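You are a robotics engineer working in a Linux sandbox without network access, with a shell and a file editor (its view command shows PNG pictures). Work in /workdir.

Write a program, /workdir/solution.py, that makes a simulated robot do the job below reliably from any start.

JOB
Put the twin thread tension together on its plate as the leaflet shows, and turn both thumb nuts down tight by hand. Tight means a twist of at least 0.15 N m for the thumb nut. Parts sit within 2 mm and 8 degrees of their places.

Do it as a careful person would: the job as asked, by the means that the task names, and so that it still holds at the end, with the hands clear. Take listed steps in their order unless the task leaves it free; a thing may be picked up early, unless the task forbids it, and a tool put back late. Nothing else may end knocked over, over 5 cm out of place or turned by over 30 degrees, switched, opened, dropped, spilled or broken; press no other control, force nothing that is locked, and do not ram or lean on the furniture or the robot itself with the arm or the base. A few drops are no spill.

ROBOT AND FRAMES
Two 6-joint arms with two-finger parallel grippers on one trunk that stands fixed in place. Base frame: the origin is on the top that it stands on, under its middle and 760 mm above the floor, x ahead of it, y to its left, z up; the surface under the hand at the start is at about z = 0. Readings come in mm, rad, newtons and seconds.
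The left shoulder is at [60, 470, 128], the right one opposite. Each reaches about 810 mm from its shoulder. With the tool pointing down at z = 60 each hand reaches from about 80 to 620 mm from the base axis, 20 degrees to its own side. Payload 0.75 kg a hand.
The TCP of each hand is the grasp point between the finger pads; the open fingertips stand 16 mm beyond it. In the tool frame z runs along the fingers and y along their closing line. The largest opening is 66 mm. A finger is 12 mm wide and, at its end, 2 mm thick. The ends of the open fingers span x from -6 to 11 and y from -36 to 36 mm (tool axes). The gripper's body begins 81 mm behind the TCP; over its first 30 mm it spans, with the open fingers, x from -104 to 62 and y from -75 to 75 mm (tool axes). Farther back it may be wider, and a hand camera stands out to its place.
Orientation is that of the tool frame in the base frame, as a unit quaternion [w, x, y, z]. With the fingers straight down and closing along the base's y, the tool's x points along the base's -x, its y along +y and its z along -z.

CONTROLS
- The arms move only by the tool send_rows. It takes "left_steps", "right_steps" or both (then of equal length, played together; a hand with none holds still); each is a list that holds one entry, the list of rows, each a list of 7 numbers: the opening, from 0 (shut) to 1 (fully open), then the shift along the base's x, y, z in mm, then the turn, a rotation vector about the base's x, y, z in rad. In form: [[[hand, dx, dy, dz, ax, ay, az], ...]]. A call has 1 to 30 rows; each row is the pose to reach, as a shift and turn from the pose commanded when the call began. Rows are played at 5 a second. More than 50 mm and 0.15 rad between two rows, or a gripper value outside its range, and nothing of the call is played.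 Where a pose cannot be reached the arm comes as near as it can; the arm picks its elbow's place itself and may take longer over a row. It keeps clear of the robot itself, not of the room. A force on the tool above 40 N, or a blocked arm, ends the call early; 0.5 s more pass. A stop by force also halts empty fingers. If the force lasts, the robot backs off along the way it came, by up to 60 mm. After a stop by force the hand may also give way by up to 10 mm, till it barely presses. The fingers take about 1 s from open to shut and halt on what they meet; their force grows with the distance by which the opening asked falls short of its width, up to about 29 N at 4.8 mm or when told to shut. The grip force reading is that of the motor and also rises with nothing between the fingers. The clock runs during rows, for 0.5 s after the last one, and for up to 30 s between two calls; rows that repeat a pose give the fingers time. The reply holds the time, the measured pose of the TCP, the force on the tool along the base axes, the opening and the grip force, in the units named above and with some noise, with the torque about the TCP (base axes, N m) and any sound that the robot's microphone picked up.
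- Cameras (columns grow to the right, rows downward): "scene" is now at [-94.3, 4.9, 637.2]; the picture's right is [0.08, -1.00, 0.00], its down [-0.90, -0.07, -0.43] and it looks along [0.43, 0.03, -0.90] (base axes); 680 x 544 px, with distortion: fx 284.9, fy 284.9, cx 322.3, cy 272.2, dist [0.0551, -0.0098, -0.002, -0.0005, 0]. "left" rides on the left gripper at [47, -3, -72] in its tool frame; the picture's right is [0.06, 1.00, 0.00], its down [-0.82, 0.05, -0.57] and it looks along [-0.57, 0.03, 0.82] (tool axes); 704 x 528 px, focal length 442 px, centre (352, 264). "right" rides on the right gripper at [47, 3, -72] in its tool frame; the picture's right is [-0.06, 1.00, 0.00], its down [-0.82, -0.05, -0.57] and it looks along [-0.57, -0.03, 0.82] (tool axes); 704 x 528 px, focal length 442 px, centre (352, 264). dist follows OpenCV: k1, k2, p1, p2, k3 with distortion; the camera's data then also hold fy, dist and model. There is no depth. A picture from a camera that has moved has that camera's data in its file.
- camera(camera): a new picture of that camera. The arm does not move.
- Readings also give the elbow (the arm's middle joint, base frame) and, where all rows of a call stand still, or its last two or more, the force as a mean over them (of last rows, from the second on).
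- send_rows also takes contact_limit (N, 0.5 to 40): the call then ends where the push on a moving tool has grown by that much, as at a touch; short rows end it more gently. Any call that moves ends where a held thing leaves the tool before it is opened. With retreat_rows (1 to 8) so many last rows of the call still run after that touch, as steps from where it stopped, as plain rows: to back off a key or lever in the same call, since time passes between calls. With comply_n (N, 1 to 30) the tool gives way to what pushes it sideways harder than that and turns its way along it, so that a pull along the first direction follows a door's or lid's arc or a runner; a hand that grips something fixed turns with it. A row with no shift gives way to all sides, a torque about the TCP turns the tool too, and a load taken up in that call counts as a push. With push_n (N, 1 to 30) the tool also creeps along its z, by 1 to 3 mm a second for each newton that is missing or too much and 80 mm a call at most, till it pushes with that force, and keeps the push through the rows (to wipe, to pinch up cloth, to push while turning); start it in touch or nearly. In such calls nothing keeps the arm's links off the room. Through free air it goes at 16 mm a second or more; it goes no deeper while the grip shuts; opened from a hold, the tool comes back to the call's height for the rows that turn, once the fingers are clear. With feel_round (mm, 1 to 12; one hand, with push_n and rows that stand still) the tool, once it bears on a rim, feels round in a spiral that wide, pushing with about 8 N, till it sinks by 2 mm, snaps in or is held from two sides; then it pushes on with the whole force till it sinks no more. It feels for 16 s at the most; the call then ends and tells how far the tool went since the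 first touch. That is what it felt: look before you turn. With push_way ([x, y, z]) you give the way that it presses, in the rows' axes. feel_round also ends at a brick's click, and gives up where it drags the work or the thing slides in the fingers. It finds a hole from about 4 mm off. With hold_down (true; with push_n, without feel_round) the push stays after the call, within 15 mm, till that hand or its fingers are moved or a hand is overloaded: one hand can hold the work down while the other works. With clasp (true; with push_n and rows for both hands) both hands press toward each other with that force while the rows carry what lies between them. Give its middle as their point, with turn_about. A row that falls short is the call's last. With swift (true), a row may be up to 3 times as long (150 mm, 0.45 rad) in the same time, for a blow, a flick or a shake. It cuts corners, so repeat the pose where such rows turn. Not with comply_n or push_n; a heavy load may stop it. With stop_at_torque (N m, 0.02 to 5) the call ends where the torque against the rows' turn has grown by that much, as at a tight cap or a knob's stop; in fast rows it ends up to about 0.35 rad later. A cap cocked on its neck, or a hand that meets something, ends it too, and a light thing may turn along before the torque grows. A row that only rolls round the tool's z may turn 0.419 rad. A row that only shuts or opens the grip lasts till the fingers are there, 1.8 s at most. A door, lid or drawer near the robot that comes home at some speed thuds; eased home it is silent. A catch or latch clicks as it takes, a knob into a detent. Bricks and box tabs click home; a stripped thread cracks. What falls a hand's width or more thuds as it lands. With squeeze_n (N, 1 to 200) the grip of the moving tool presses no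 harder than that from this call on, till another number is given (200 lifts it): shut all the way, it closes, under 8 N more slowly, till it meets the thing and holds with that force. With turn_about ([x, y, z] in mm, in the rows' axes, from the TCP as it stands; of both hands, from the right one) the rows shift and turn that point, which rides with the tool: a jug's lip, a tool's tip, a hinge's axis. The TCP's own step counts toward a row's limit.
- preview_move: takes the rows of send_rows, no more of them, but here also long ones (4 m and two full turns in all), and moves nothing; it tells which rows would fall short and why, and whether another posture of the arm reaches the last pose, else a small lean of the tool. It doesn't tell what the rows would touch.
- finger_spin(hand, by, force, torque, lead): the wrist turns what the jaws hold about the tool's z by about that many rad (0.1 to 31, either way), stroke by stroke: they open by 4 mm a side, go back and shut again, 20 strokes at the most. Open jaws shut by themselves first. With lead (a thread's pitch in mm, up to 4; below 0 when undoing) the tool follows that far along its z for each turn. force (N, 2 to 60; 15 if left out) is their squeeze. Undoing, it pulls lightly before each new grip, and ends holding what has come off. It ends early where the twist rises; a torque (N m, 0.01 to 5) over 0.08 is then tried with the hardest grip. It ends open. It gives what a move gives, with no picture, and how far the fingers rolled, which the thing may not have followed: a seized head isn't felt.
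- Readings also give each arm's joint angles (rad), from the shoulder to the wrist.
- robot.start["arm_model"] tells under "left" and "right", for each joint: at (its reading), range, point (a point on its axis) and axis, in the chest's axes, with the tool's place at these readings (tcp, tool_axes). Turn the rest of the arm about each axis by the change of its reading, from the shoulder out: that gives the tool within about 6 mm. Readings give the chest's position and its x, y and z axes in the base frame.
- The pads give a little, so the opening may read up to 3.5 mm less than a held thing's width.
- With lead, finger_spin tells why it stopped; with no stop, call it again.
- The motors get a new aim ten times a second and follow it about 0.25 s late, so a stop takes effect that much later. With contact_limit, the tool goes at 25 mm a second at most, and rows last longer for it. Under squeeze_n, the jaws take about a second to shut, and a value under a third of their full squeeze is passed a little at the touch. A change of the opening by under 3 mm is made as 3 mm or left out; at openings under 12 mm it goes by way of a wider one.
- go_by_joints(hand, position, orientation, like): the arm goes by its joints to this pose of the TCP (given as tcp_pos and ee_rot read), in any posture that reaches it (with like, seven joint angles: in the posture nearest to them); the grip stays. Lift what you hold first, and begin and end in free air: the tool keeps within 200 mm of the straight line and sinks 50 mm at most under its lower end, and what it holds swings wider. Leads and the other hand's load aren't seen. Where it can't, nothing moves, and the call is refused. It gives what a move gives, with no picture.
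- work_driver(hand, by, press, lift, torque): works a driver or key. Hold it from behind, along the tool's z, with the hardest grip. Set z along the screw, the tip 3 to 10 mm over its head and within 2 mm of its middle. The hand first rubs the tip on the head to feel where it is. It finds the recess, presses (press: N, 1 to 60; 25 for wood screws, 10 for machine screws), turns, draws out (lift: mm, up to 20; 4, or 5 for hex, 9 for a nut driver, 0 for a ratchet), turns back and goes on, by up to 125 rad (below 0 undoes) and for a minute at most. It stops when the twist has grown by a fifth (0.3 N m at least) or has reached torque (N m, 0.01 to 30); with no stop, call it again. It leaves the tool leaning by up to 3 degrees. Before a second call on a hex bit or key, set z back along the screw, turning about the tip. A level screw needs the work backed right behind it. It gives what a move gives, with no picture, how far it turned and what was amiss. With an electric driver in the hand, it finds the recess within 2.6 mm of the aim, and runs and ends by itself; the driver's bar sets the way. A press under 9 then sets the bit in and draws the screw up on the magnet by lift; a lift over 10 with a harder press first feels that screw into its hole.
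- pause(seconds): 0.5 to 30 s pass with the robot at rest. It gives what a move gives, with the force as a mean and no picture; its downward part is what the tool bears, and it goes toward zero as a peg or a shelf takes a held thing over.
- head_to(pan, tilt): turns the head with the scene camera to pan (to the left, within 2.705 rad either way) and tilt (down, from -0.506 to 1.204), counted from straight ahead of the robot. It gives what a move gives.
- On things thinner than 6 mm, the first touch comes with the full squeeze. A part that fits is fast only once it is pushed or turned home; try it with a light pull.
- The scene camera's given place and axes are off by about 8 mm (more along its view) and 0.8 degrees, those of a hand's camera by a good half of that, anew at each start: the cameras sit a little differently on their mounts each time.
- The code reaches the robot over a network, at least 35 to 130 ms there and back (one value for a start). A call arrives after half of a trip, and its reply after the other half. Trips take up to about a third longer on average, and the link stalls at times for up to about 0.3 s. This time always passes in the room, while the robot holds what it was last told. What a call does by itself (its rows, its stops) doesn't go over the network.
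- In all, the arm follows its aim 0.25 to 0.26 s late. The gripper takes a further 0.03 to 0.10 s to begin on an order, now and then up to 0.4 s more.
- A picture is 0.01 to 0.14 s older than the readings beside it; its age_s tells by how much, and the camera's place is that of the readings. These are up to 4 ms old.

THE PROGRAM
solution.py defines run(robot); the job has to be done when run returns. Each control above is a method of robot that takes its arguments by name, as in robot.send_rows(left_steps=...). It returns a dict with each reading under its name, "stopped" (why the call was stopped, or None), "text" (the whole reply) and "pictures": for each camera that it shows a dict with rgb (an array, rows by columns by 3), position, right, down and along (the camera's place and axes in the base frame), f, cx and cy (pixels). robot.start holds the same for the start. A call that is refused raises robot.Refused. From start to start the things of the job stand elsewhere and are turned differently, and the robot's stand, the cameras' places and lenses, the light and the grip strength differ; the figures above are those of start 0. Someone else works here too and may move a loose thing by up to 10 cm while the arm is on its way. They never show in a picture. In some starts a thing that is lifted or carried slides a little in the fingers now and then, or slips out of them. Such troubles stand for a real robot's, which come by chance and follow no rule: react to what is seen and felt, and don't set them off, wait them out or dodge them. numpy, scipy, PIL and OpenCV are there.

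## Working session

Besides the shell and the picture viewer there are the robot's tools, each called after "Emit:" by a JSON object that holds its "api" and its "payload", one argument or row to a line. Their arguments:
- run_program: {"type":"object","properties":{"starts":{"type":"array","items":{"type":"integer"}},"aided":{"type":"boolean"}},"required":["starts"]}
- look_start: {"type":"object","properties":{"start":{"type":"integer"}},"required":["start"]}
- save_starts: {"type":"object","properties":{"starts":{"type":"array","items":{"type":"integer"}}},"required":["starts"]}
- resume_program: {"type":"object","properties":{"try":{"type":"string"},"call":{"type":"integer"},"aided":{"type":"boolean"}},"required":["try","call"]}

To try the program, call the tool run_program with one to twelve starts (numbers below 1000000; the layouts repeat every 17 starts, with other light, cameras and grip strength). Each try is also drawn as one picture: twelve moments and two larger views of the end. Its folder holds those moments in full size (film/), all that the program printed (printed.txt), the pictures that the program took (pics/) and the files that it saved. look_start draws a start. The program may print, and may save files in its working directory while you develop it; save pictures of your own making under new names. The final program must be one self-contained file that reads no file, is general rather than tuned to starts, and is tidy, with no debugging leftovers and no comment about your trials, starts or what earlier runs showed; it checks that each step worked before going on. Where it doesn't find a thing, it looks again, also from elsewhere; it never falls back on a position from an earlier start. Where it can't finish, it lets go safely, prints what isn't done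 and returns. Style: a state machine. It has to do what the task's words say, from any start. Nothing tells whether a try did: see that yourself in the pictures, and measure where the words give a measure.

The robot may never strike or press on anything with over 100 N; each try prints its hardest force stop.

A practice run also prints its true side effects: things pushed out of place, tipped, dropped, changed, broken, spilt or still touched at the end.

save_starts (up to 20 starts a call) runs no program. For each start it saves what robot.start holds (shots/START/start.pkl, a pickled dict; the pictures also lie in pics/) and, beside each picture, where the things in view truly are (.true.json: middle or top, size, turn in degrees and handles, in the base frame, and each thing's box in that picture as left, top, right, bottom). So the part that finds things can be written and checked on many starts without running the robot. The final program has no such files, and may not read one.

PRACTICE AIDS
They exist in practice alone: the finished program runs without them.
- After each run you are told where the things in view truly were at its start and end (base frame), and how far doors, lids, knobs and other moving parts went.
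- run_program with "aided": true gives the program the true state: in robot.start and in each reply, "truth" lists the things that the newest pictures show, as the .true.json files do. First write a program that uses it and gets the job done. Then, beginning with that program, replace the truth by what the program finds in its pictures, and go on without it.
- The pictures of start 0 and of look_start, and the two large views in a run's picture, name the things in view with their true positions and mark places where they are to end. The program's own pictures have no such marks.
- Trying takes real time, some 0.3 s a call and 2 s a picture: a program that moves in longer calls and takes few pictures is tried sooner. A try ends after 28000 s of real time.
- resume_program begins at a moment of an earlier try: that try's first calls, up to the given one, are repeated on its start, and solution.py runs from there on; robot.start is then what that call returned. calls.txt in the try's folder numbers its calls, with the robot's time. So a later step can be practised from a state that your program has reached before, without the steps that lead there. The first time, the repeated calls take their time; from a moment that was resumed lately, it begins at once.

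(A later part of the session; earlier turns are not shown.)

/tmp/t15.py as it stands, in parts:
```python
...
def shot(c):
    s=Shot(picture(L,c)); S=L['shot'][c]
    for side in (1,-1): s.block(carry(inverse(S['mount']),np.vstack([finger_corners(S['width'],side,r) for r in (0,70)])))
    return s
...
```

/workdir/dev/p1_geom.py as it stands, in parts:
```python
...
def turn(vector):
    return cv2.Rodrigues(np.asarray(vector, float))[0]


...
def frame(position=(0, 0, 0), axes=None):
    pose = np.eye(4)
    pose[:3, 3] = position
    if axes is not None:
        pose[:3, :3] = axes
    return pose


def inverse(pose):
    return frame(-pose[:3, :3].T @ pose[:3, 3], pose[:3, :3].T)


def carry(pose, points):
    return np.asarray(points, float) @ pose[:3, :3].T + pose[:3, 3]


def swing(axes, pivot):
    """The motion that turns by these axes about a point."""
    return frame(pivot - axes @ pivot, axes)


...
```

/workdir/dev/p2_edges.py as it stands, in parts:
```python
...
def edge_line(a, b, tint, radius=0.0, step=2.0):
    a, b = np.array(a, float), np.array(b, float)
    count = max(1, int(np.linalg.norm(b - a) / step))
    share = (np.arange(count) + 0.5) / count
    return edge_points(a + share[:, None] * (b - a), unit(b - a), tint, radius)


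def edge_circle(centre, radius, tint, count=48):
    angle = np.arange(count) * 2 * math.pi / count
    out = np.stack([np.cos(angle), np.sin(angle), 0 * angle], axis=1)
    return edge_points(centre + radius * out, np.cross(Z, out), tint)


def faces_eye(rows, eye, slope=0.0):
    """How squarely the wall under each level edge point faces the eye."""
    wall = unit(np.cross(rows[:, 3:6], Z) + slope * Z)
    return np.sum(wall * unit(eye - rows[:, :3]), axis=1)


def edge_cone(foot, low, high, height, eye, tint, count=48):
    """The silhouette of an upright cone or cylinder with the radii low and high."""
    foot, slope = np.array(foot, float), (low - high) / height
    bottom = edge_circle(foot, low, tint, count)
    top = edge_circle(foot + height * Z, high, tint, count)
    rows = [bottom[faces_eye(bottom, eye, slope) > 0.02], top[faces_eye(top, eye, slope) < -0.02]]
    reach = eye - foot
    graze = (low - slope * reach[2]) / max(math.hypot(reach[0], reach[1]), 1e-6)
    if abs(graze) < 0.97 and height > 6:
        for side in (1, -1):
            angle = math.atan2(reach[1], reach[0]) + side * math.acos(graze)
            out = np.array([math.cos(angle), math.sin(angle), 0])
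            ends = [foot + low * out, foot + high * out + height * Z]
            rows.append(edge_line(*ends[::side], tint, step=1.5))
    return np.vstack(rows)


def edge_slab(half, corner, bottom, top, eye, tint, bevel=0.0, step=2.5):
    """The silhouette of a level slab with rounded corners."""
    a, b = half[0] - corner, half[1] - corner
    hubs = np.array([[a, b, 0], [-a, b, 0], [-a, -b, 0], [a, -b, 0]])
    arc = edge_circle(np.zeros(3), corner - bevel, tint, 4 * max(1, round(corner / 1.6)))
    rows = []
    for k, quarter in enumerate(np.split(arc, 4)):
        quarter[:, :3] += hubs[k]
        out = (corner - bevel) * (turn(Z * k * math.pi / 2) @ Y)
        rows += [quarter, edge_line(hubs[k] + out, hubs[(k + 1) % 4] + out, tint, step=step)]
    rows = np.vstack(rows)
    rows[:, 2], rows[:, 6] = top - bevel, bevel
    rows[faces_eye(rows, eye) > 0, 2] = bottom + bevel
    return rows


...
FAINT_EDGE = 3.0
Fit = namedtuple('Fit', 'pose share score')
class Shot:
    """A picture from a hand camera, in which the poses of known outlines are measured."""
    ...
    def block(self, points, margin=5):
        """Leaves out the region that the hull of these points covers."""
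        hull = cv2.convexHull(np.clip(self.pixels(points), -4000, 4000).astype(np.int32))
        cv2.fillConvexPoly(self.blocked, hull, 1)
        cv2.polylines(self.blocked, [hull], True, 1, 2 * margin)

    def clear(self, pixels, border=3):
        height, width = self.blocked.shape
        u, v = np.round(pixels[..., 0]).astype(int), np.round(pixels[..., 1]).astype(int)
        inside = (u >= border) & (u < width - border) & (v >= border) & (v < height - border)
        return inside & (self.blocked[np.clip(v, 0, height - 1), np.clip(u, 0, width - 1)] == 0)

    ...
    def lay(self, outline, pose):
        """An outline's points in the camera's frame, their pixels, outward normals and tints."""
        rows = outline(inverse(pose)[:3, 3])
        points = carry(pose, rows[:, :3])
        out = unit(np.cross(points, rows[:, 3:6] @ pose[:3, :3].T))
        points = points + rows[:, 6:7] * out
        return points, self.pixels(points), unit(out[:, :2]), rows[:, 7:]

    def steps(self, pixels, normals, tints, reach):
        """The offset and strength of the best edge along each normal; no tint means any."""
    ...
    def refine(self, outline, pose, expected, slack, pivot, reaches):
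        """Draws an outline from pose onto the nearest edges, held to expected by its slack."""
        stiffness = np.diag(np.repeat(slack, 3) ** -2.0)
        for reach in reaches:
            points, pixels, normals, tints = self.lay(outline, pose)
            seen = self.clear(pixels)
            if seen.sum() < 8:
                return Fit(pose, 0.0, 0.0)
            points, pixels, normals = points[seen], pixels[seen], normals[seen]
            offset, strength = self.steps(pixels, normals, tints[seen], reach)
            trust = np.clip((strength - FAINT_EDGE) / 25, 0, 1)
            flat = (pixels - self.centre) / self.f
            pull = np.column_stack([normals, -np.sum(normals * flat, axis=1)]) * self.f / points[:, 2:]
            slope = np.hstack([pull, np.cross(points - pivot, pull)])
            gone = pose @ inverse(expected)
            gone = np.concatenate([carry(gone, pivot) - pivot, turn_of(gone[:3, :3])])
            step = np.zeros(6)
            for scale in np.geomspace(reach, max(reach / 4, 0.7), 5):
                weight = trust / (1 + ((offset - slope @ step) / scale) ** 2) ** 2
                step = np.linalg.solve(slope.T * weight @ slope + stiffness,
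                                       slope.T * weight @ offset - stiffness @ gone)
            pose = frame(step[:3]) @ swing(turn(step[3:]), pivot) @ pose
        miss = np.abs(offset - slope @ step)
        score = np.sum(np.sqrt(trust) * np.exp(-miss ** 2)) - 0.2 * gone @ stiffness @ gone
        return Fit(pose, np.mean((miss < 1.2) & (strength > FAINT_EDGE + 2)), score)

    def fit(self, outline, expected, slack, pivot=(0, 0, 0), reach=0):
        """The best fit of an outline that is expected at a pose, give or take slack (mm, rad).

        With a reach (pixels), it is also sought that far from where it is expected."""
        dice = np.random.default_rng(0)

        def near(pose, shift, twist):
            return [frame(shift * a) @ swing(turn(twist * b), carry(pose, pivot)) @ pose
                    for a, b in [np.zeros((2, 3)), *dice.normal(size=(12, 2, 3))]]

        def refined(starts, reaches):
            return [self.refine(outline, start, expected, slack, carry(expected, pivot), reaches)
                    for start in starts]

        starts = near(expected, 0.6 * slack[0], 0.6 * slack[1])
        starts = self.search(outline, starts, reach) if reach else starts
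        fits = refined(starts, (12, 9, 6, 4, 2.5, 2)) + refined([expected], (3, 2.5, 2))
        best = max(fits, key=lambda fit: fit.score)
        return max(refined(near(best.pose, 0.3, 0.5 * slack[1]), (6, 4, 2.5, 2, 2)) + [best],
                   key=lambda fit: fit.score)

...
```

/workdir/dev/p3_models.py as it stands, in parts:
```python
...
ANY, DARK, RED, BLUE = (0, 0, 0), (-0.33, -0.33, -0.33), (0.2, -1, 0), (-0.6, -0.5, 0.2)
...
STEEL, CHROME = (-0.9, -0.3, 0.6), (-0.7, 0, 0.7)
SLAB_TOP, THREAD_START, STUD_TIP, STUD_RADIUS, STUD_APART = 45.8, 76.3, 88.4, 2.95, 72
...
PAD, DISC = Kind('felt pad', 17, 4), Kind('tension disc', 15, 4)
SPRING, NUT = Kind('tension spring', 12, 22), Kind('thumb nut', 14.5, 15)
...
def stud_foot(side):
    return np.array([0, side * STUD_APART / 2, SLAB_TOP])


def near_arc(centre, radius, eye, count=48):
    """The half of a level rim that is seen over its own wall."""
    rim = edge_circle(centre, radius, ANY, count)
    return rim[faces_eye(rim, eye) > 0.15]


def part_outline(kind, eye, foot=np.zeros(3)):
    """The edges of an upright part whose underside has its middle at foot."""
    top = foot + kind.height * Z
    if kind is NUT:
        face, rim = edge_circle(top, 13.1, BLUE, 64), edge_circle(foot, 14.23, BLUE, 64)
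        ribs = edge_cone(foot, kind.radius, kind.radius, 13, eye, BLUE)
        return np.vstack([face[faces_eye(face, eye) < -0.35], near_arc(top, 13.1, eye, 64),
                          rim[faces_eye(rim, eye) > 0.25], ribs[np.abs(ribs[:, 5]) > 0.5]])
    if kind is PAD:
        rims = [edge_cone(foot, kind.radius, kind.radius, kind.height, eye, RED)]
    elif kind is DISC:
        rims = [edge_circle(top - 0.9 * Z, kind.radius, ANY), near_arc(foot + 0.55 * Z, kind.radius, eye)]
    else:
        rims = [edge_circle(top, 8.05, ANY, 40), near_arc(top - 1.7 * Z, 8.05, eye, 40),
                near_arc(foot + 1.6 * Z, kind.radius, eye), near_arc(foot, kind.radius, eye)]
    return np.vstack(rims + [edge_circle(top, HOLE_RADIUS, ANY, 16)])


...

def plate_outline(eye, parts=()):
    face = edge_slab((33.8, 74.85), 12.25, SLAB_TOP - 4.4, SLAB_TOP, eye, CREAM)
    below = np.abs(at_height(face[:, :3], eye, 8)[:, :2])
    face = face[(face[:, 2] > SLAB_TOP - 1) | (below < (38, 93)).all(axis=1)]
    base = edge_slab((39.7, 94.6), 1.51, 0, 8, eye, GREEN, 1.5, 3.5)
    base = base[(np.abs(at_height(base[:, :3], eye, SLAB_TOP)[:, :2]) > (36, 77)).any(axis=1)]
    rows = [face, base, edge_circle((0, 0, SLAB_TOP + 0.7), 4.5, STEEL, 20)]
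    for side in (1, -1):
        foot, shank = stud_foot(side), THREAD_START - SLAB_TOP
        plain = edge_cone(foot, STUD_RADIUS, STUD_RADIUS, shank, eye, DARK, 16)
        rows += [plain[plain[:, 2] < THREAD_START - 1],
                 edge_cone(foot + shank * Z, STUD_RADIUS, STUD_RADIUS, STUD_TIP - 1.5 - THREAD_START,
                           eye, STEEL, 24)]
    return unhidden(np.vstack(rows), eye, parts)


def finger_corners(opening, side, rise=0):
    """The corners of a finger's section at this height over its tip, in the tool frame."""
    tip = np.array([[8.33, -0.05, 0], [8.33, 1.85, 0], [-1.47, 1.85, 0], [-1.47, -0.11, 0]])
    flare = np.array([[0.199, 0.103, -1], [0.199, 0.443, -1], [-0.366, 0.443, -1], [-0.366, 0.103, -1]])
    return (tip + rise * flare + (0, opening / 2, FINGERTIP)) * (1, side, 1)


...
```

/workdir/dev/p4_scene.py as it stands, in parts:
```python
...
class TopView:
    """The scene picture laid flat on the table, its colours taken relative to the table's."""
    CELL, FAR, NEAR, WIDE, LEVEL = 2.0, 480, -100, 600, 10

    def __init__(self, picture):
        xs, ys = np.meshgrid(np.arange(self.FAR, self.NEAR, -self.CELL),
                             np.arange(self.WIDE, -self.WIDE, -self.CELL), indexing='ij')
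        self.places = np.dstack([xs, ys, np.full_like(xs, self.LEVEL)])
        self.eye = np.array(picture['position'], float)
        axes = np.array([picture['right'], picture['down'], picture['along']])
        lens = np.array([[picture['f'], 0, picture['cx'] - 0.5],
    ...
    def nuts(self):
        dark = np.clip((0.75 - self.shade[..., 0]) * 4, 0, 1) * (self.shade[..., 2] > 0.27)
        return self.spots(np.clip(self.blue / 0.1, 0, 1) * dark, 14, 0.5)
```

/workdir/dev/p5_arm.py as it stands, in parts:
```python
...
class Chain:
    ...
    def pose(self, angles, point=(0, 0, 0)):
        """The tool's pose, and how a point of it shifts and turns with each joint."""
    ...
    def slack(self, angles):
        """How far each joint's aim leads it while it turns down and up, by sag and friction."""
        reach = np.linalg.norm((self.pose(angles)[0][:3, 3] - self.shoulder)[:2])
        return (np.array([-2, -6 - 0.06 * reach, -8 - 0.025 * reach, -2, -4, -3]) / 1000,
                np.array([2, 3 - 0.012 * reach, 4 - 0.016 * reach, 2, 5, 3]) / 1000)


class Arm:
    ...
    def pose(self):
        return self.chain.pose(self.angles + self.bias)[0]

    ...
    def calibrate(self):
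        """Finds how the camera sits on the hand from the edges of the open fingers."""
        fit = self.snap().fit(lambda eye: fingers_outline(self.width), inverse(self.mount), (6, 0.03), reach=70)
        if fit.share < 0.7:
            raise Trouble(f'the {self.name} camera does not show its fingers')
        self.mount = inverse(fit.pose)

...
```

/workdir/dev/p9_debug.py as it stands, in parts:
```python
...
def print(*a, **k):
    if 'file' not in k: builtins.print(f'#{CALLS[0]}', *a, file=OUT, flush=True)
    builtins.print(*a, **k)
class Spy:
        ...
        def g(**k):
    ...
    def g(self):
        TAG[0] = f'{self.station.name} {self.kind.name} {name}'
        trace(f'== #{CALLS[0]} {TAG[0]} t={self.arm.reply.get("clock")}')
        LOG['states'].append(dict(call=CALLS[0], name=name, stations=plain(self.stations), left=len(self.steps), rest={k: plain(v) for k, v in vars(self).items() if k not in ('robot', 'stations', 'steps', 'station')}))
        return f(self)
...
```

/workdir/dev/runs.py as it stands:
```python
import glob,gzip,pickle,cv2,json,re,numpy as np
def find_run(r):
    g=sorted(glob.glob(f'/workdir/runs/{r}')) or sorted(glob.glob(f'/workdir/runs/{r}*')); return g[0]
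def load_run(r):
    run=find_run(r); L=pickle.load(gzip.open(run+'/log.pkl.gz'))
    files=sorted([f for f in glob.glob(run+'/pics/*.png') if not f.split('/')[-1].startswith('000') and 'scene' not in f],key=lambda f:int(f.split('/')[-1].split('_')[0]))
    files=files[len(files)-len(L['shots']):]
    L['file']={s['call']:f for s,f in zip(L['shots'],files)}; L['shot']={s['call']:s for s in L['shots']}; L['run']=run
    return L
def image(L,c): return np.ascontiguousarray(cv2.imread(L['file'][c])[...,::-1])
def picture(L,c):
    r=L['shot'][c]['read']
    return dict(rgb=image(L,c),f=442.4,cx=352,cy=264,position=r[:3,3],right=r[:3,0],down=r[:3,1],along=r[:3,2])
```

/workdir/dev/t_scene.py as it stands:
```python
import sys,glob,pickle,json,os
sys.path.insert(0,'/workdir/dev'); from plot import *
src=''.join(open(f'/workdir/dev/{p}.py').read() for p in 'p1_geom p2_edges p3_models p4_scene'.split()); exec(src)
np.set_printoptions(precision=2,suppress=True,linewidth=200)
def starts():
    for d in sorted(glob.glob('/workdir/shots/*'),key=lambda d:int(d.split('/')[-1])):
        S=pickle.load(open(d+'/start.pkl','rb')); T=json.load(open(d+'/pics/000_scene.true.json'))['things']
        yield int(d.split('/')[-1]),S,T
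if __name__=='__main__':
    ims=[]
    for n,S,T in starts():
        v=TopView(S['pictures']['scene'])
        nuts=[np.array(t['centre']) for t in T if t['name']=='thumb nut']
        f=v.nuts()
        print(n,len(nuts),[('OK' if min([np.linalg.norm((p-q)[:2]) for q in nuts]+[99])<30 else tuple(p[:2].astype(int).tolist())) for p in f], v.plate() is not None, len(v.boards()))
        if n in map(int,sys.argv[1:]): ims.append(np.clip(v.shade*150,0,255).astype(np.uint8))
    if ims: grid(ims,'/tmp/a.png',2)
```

```bash
cd /workdir; mkdir -p dev/old/v14; cp dev/p?_*.py dev/old/v14/; python - <<'E'
import re
def sub(path, a, b, n=1):
    s=open(path).read(); assert s.count(a)>=1, (path,a); s=s.replace(a,b) if n==0 else s.replace(a,b,n); open(path,'w').write(s)
p='/workdir/dev/p2_edges.py'
s=open(p).read()
a=s.index('def edge_cone'); b=s.index('def edge_slab')
s=s[:a]+'''def edge_lathe(foot, profile, eye, tint, count=48):
    """The silhouette of a turned shape about the z axis; its profile lists (radius, height)."""
    rings = [edge_circle(foot + height * Z, radius, tint, count) for radius, height in profile]
    reach, rows = eye - foot, []
    fronts = [np.full(count, reach[2] < profile[0][1])]
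    for ring, (low, bottom), (high, top) in zip(rings, profile, profile[1:]):
        slope = (low - high) / (top - bottom)
        fronts.append(faces_eye(ring, eye, slope) > 0)
        graze = (low - slope * (reach[2] - bottom)) / max(math.hypot(reach[0], reach[1]), 1e-6)
        for side in (1, -1) if abs(graze) < 0.97 and top - bottom > 6 else ():
            out = turn(Z * (math.atan2(reach[1], reach[0]) + side * math.acos(graze))) @ X
            ends = [foot + low * out + bottom * Z, foot + high * out + top * Z]
            rows.append(edge_line(*ends[::side], tint, step=1.5))
    fronts.append(np.full(count, reach[2] > profile[-1][1]))
    for ring, below, above in zip(rings, fronts, fronts[1:]):
        ring[below, 3:6] *= -1
        rows.append(ring[below != above])
    return np.vstack(rows)


'''+s[b:]
s=s.replace('''        stiffness = np.diag(np.repeat(slack, 3) ** -2.0)
''','''        spread = np.kron(np.eye(2), expected[:3, :3]) / np.repeat(slack, (2, 1, 3))
        stiffness = spread @ spread.T
''')
s=s.replace('''        """The best fit of an outline that is expected at a pose, give or take slack (mm, rad).

        With a reach (pixels), it is also sought that far from where it is expected."""''','''        """The best fit of an outline that is expected at a pose, give or take its slack.

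        The slack is (mm aside, mm in height, rad). With a reach (pixels), the outline is also
        sought that far from where it is expected."""''')
s=s.replace('''        def near(pose, shift, twist):
            return [frame(shift * a) @ swing(turn(twist * b), carry(pose, pivot)) @ pose
''','''        def near(pose, aside, height, twist):
            return [pose @ frame(a * (aside, aside, height)) @ swing(turn(twist * b), pivot)
''')
s=s.replace("starts = near(expected, 0.6 * slack[0], 0.6 * slack[1])","starts = near(expected, *np.multiply(slack, 0.6))")
s=s.replace("near(best.pose, 0.3, 0.5 * slack[1])","near(best.pose, 0.3, 0.3, 0.5 * slack[2])")
s=s.replace('''        score = np.sum(np.sqrt(trust) * np.exp(-miss ** 2)) - 0.2 * gone @ stiffness @ gone
        return Fit(pose, np.mean((miss < 1.2) & (strength > FAINT_EDGE + 2)), score)
''','''        share = np.mean((miss < 1.2) & (strength > FAINT_EDGE + 2))
        strain = gone @ stiffness @ gone
        return Fit(pose, share * (strain < 40), np.sum(np.sqrt(trust) * np.exp(-miss ** 2)) - 0.2 * strain)
''')
open(p,'w').write(s)

p='/workdir/dev/p3_models.py'
s=open(p).read()
a=s.index('    if kind is NUT:'); b=s.index('    elif kind is DISC')
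s=s[:a]+'''    if kind is NUT:
        body = edge_lathe(foot, ((14.23, 0), (14.35, 12), (13.1, 15)), eye, BLUE, 64)
        return np.vstack([body, near_arc(top, 13.1, eye, 64)])
    if kind is PAD:
        rims = [edge_lathe(foot, ((kind.radius, 0), (kind.radius, kind.height)), eye, RED)]
'''+s[b:]
s=s.replace('''        foot, shank = stud_foot(side), THREAD_START - SLAB_TOP
        plain = edge_cone(foot, STUD_RADIUS, STUD_RADIUS, shank, eye, DARK, 16)
        rows += [plain[plain[:, 2] < THREAD_START - 1],
                 edge_cone(foot + shank * Z, STUD_RADIUS, STUD_RADIUS, STUD_TIP - 1.5 - THREAD_START,
                           eye, STEEL, 24)]
''','''        axis = stud_foot(side) - SLAB_TOP * Z
        shank = edge_lathe(axis, ((STUD_RADIUS, SLAB_TOP), (STUD_RADIUS, THREAD_START)), eye, DARK, 16)
        thread = edge_lathe(axis, ((STUD_RADIUS, THREAD_START), (STUD_RADIUS, STUD_TIP - 1.5)), eye, STEEL, 24)
        rows += [shank[shank[:, 2] < THREAD_START - 1], thread]
''')
open(p,'w').write(s)

p='/workdir/dev/p4_scene.py'
sub(p,"2.0, 480, -100, 600, 10","2.0, 480, -76, 600, 10")
sub(p,"np.clip((0.75 - self.shade[..., 0]) * 4, 0, 1)","np.clip((0.82 - self.shade[..., 0]) * 4, 0, 1)")
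sub(p,"dark, 14, 0.5)","dark, 14, 0.4)")

p='/workdir/dev/p5_arm.py'
sub(p,'''        return (np.array([-2, -6 - 0.06 * reach, -8 - 0.025 * reach, -2, -4, -3]) / 1000,
                np.array([2, 3 - 0.012 * reach, 4 - 0.016 * reach, 2, 5, 3]) / 1000)''',
'''        return (np.array([-3, -3 - 0.082 * reach, -9 - 0.02 * reach, -3, -4, -4]) / 1000,
                np.array([3, 7 - 0.021 * reach, 3 - 0.008 * reach, 3, 5, 4]) / 1000)''')
sub(p,"(6, 0.03), reach=70","(6, 6, 0.03), reach=70")
E
python dev/t_scene.py | awk '{ if ($0 !~ /\[.OK., .OK.\] True 2/) print }'
cat > /tmp/t2.py <<'E'
import sys; sys.path.insert(0,'/workdir/dev')
from t_scene import *
from runs import *
exec(open('/workdir/dev/p5_arm.py').read())
ims=[]
for run in ('014_start5','014_start0','014_start1','014_start8'):
    L=load_run(run); k=0
    for f in L['fits']:
        if 'nut' not in f['tag'] or f['name']!='outline': continue
        st=f['tag'].split()[-1]
        k+=1
        if st=='tighten' and k%6: continue
        s=L['shot'][f['call']]; shot=Shot(picture(L,f['call']))
        for side in (1,-1): shot.block(carry(inverse(s['mount']),np.vstack([finger_corners(s['width'],side,r) for r in (0,70)])))
        eye=s['pose']@s['mount']; exp=eye@f['expected']
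        if st=='seek_on_table': slack,reach=(12,4,0.01),100
        elif run=='014_start5': exp[2,3]=0; slack,reach=(5,3,0.005),30
        else: slack,reach=(3,3,0.03),0
        fit=shot.fit(partial(part_outline,NUT),inverse(eye)@exp,slack,np.array([0,0,15.]),reach)
        print(run,f['call'],st,'old %.2f'%f['share'],(eye@f['T'])[:3,3],'new %.2f'%fit.share,int(fit.score),(eye@fit.pose)[:3,3],(eye@fit.pose)[:2,2]*57.3)
        if run=='014_start5' and f['call']>325: break
E
python /tmp/t2.py
```

```text
2 2 ['OK', 'OK', (294, 256), (134, 538), (218, 246), (-74, 78)] True 2
7 2 ['OK', 'OK', (-74, 32)] True 2
103 2 ['OK', 'OK', (-74, 64)] True 2
104 2 ['OK', 'OK', (-74, 80)] True 2
112 2 ['OK', 'OK', (54, 488), (-74, 54), (154, 494), (-24, 484)] True 2
114 2 ['OK', 'OK', (-74, 34)] True 2
014_start5 320 seek_on_table old 0.96 [294.59 302.71 -35.31] new 0.90 66 [294.08 305.15  -0.51] [0.01 0.09]
014_start5 323 take old 0.44 [295.1  302.   -32.61] new 0.78 56 [294.45 305.11  -0.6 ] [-0.01  0.1 ]
014_start5 332 seek_on_table old 1.00 [295.   302.49 -36.49] new 0.90 66 [294.25 305.26  -0.51] [0.   0.09]
014_start0 315 seek_on_table old 1.00 [130.9  116.11  -1.35] new 0.98 73 [130.96 116.52  -0.29] [-0.02 -0.3 ]
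014_start0 318 take old 0.96 [130.39 115.67  -1.15] new 0.96 75 [130.45 116.02  -0.43] [-0.02 -0.18]
014_start0 320 take old 0.96 [130.3  114.72  -1.3 ] new 0.86 67 [130.51 114.87  -1.09] [-0.65  0.04]
014_start0 325 take old 0.93 [130.28 114.72  -1.47] new 0.88 46 [130.27 114.76  -1.43] [ 0.34 -0.26]
014_start0 328 bring old 0.89 [226.8   69.83 117.08] new 0.89 49 [226.64  69.82 117.23] [ 1.28 -1.07]
014_start0 330 thread old 0.84 [227.72  71.26  97.17] new 0.86 47 [227.57  71.26  97.31] [ 1.1  -1.03]
014_start0 335 thread old 0.93 [228.47  71.24  90.5 ] new 0.86 49 [228.3   71.24  90.66] [ 1.15 -1.2 ]
014_start0 337 thread old 0.81 [227.48  71.14  88.14] new 0.86 47 [227.61  71.18  88.01] [ 1.55 -1.65]
014_start0 339 thread old 0.89 [227.91  71.35  85.7 ] new 0.89 50 [227.75  71.36  85.86] [ 1.71 -1.85]
014_start0 341 thread old 0.89 [228.42  71.53  83.82] new 0.85 47 [227.74  71.49  84.46] [ 1.02 -1.18]
014_start0 350 tighten old 0.86 [227.74  71.23  84.06] new 0.81 65 [227.21  71.14  84.59] [ 1.62 -0.66]
014_start0 389 tighten old 0.90 [227.91  71.3   80.98] new 0.79 65 [227.26  71.28  81.62] [ 1.51 -0.98]
014_start0 437 tighten old 0.80 [227.7   71.21  78.42] new 0.76 66 [227.14  71.65  79.12] [ 1.56 -1.74]
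014_start0 439 check old 0.90 [228.06  71.57  78.11] new 0.79 59 [227.64  71.94  78.96] [ 0.86 -1.62]
014_start0 443 seek_on_table old 1.00 [ 159.44 -295.95    0.01] new 0.91 62 [ 159.31 -296.34    0.58] [-0.02 -0.02]
014_start0 446 take old 0.89 [ 158.67 -295.75   -0.48] new 0.87 65 [ 158.54 -295.84   -0.04] [ 0.07 -0.  ]
014_start0 450 take old 0.88 [ 158.79 -294.92   -1.22] new 0.81 63 [ 158.7  -295.08   -1.12] [0.21 1.03]
014_start0 454 take old 0.89 [ 158.07 -294.44   -1.17] new 0.89 50 [ 158.02 -294.53   -1.06] [0.08 0.74]
014_start0 457 bring old 0.89 [240.84  -7.97 115.93] new 0.89 52 [240.7   -7.98 116.07] [0.36 0.34]
014_start0 464 thread old 0.82 [238.04 -10.86  96.24] new 0.81 50 [237.88 -10.86  96.41] [1.29 1.11]
014_start0 470 thread old 0.91 [238.45  -9.85  92.47] new 0.84 48 [238.05  -9.84  92.88] [1.11 1.09]
014_start0 472 thread old 0.91 [237.62  -9.64  87.17] new 0.87 50 [237.42  -9.67  87.38] [1.55 1.66]
014_start0 474 thread old 0.89 [238.91  -9.99  84.63] new 0.83 48 [238.31  -9.99  85.23] [0.91 0.88]
014_start0 486 tighten old 0.84 [238.57  -9.88  84.8 ] new 0.78 64 [237.82  -9.9   85.58] [1.8 0.4]
014_start0 550 tighten old 0.88 [238.45  -9.81  81.72] new 0.80 66 [237.97  -9.78  82.25] [1.62 0.21]
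014_start0 593 tighten old 0.85 [238.37 -10.01  78.5 ] new 0.78 58 [238.08  -9.57  79.19] [1.36 0.2 ]
014_start0 595 check old 0.92 [238.34 -10.66  78.63] new 0.87 63 [238.17 -10.21  79.48] [ 0.99 -0.3 ]
014_start1 297 seek_on_table old 0.80 [156.12  29.77   0.08] new 0.86 65 [155.38  29.71   0.3 ] [-0.   -0.13]
014_start1 300 take old 0.94 [156.46  28.87  -0.82] new 0.81 65 [155.77  29.05   0.58] [ 1.28 -0.12]
014_start1 302 take old 0.99 [156.92  28.64  -1.85] new 0.84 64 [156.61  28.66  -1.57] [ 1.05 -0.21]
014_start1 309 take old 0.98 [157.21  28.64  -1.72] new 0.93 55 [157.12  28.69  -1.61] [ 0.42 -0.51]
014_start1 312 bring old 0.88 [231.93  13.94 115.47] new 0.87 52 [231.75  13.96 115.66] [ 1.49 -1.15]
014_start1 315 thread old 0.89 [231.83  17.52  94.12] new 0.86 50 [231.64  17.52  94.3 ] [ 1.16 -1.37]
014_start1 324 thread old 0.91 [232.16  16.5   93.  ] new 0.87 51 [231.75  16.51  93.39] [ 1.05 -1.03]
014_start1 326 thread old 0.91 [233.15  14.8   90.75] new 0.87 49 [232.82  14.82  91.06] [ 0.88 -0.73]
014_start1 328 thread old 0.86 [232.    15.98  89.09] new 0.84 49 [232.3   16.06  88.77] [ 1.34 -1.21]
014_start1 330 thread old 0.89 [232.99  16.34  84.  ] new 0.81 49 [232.7   16.41  84.28] [ 0.97 -0.99]
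014_start1 339 tighten old 0.86 [232.62  16.28  83.78] new 0.85 69 [231.9   16.16  84.52] [ 2.39 -0.36]
014_start1 379 tighten old 0.89 [232.47  16.33  81.1 ] new 0.87 68 [232.16  16.26  81.46] [ 1.72 -0.45]
014_start1 421 tighten old 0.92 [232.58  16.46  78.27] new 0.84 71 [232.08  16.93  79.03] [ 1.67 -1.65]
014_start1 423 check old 0.87 [232.01  16.52  78.59] new 0.79 55 [231.56  16.95  79.63] [ 1.29 -1.26]
014_start1 427 seek_on_table old 1.00 [ 278.15 -244.94   -2.56] new 0.94 70 [ 278.07 -245.45   -0.25] [0.07 0.09]
014_start1 430 take old 0.96 [ 278.74 -245.18   -0.93] new 0.93 71 [ 278.7  -245.35   -0.24] [ 0.11 -0.43]
014_start1 432 take old 0.92 [ 278.52 -245.24   -1.56] new 0.89 63 [ 278.4  -245.52   -1.13] [ 0.73 -0.06]
014_start1 437 take old 0.98 [ 278.53 -245.2    -1.75] new 0.96 54 [ 278.52 -245.3    -1.63] [-0.58  0.45]
014_start1 440 bring old 0.91 [220.33 -53.71 115.93] new 0.87 47 [220.12 -53.69 116.18] [-0.03  0.58]
014_start1 443 thread old 0.88 [220.66 -55.41  94.35] new 0.82 44 [220.1  -55.29  94.97] [0.61 0.75]
014_start1 451 thread old 0.91 [220.28 -54.48  90.41] new 0.88 50 [220.27 -54.5   90.43] [1.   1.14]
014_start1 453 thread old 0.93 [219.11 -55.13  88.77] new 0.82 44 [219.78 -55.25  88.  ] [1.43 1.25]
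014_start1 455 thread old 0.91 [219.43 -54.45  87.56] new 0.83 46 [220.03 -54.55  86.87] [1.38 1.19]
014_start1 457 thread old 0.94 [221.89 -53.76  85.54] new 0.85 44 [221.33 -53.68  86.16] [1.19 0.97]
014_start1 459 thread old 0.88 [221.85 -55.09  83.46] new 0.82 45 [221.23 -55.01  84.16] [1.2  0.95]
014_start1 502 tighten old 0.86 [221.62 -54.89  81.2 ] new 0.82 67 [220.91 -54.78  82.  ] [1.64 0.33]
014_start1 552 tighten old 0.89 [222.14 -54.81  78.28] new 0.77 64 [221.31 -54.7   79.19] [ 1.41 -0.04]
014_start1 586 check old 0.85 [221.39 -55.1   78.27] new 0.80 57 [221.09 -54.7   79.2 ] [ 0.55 -0.25]
014_start8 312 seek_on_table old 1.00 [222.26 272.11  -2.6 ] new 0.98 71 [221.96 272.48  -0.65] [ 0.22 -0.02]
014_start8 315 take old 1.00 [222.81 272.5   -1.23] new 0.97 77 [222.62 272.7   -0.59] [0.17 0.06]
014_start8 317 take old 0.87 [222.96 271.91  -1.3 ] new 0.81 61 [222.74 272.1   -0.88] [0.28 0.48]
014_start8 321 take old 0.91 [223.76 271.76  -1.56] new 0.87 48 [223.73 271.78  -1.53] [ 0.51 -0.61]
014_start8 324 bring old 0.85 [289.22 -29.5  115.91] new 0.88 47 [289.08 -29.5  116.05] [ 0.37 -1.06]
014_start8 327 thread old 0.87 [286.02 -28.48  96.26] new 0.87 46 [286.11 -28.45  96.18] [ 1.05 -0.7 ]
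014_start8 332 thread old 0.84 [284.57 -27.15  93.09] new 0.85 43 [285.45 -27.03  92.17] [ 0.66 -0.62]
014_start8 334 thread old 0.85 [286.57 -27.32  93.1 ] new 0.83 44 [286.22 -27.33  93.44] [ 0.33 -0.27]
014_start8 336 thread old 0.84 [287.54 -28.54  87.23] new 0.79 42 [287.34 -28.54  87.42] [ 0.39 -0.48]
014_start8 338 thread old 0.84 [287.95 -28.79  86.77] new 0.80 42 [287.65 -28.78  87.06] [ 0.58 -0.62]
014_start8 340 thread old 0.89 [288.57 -29.01  86.46] new 0.84 42 [288.03 -29.04  87.01] [ 1.12 -1.13]
014_start8 342 thread old 0.87 [288.5  -29.4   86.85] new 0.85 45 [288.41 -29.39  86.95] [ 0.97 -1.04]
014_start8 344 thread old 0.79 [285.42 -27.63  85.03] new 0.78 42 [286.15 -27.49  84.28] [ 0.72 -1.26]
014_start8 383 tighten old 0.90 [286.46 -27.26  82.53] new 0.76 66 [285.62 -27.33  83.44] [ 1.75 -0.74]
014_start8 456 tighten old 0.89 [286.32 -27.48  79.82] new 0.83 67 [285.68 -27.57  80.56] [ 1.81 -0.45]
014_start8 487 check old 0.68 [285.69 -28.    77.66] new 0.71 53 [285.47 -27.84  78.33] [0.82 0.13]
014_start8 524 seek_on_table old 0.76 [-137.38 -382.49   -1.33] new 0.39 24 [-138.77 -379.61   -3.09] [ 0.01 -0.  ]
014_start8 548 take old 0.69 [-129.98 -373.68   -1.33] new 0.21 8 [-131.31 -380.25   -0.17] [-0.13 -0.08]
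014_start8 550 take old 1.00 [-124.77 -370.78   -1.33] new 0.35 17 [-125.94 -370.88    0.88] [-0.64  0.1 ]
```

```bash
cd /workdir; cat > /tmp/t3.py <<'E'
import sys; sys.path.insert(0,'/workdir/dev')
from t_scene import *
from runs import *
exec(open('/workdir/dev/p5_arm.py').read())
data=[]
for run in ('014_start0','014_start1','014_start8'):
    L=load_run(run); k=0
    for f in L['fits']:
        if 'nut' not in f['tag'] or f['name']!='outline' or (run=='014_start8' and f['call']>500): continue
        st=f['tag'].split()[-1]; k+=1
        if st in('tighten','thread') and k%3: continue
        s=L['shot'][f['call']]; shot=Shot(picture(L,f['call']))
        for side in (1,-1): shot.block(carry(inverse(s['mount']),np.vstack([finger_corners(s['width'],side,r) for r in (0,70)])))
        pl=[g['T'] for g in L['fits'] if g['call']==f['call'] and g['name']=='plate_outline']
        data.append((shot,f['T'],st,pl[0] if pl else None,1 if 'left' in f['tag'] else -1))
print(len(data))
def ev(P,verbose=False):
    def ol(eye):
        return np.vstack([edge_lathe(np.zeros(3),((P[0],0),(P[1],P[2]),(P[3],15)),eye,BLUE,64),near_arc(15*Z,P[4],eye,64)])
    tot=[];off=[]
    for shot,T,st,pl,side in data:
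        fit=shot.refine(ol,T,T,(2,2,0.01),carry(T,15*Z),(4,3,2.5,2))
        pts,px,n,t=shot.lay(ol,fit.pose); ok=shot.clear(px); o,s=shot.steps(px[ok],n[ok],t[ok],3)
        tot.append(np.mean(np.exp(-o**2/1.5)*(s>5)))
        if pl is not None and st=='tighten': off.append(carry(inverse(pl),fit.pose[:3,3])-stud_foot(side))
    return np.mean(tot),np.mean(off,axis=0)
P=np.array([14.23,14.35,12,13.1,13.1]); best=ev(P); print(best)
for it in range(3):
    for i,d in enumerate((0.12,0.12,0.6,0.12,0.12)):
        for sg in (1,-1):
            while True:
                Q=P.copy(); Q[i]+=sg*d/(1+it); r=ev(Q)
                if r[0]>best[0]: P,best=Q,r
                else: break
    print(P,best)
E
python /tmp/t3.py; python dev/show.py 014_start1 379 300 297 -c 3 -s 2.5 --crop 240,40,470,300 --raw
```

```text
64
(np.float64(0.7723538098601287), array([-0.38,  0.05, 36.95]))
[14.35 14.47 10.8  12.98 13.1 ] (np.float64(0.7940831287669523), array([-0.14,  0.03, 36.85]))
[14.35 14.47 10.5  12.98 13.16] (np.float64(0.7952262316955507), array([-0.13,  0.03, 36.82]))
[14.39 14.51 10.7  12.98 13.16] (np.float64(0.7971393508184768), array([-0.03,  0.02, 36.7 ]))
```

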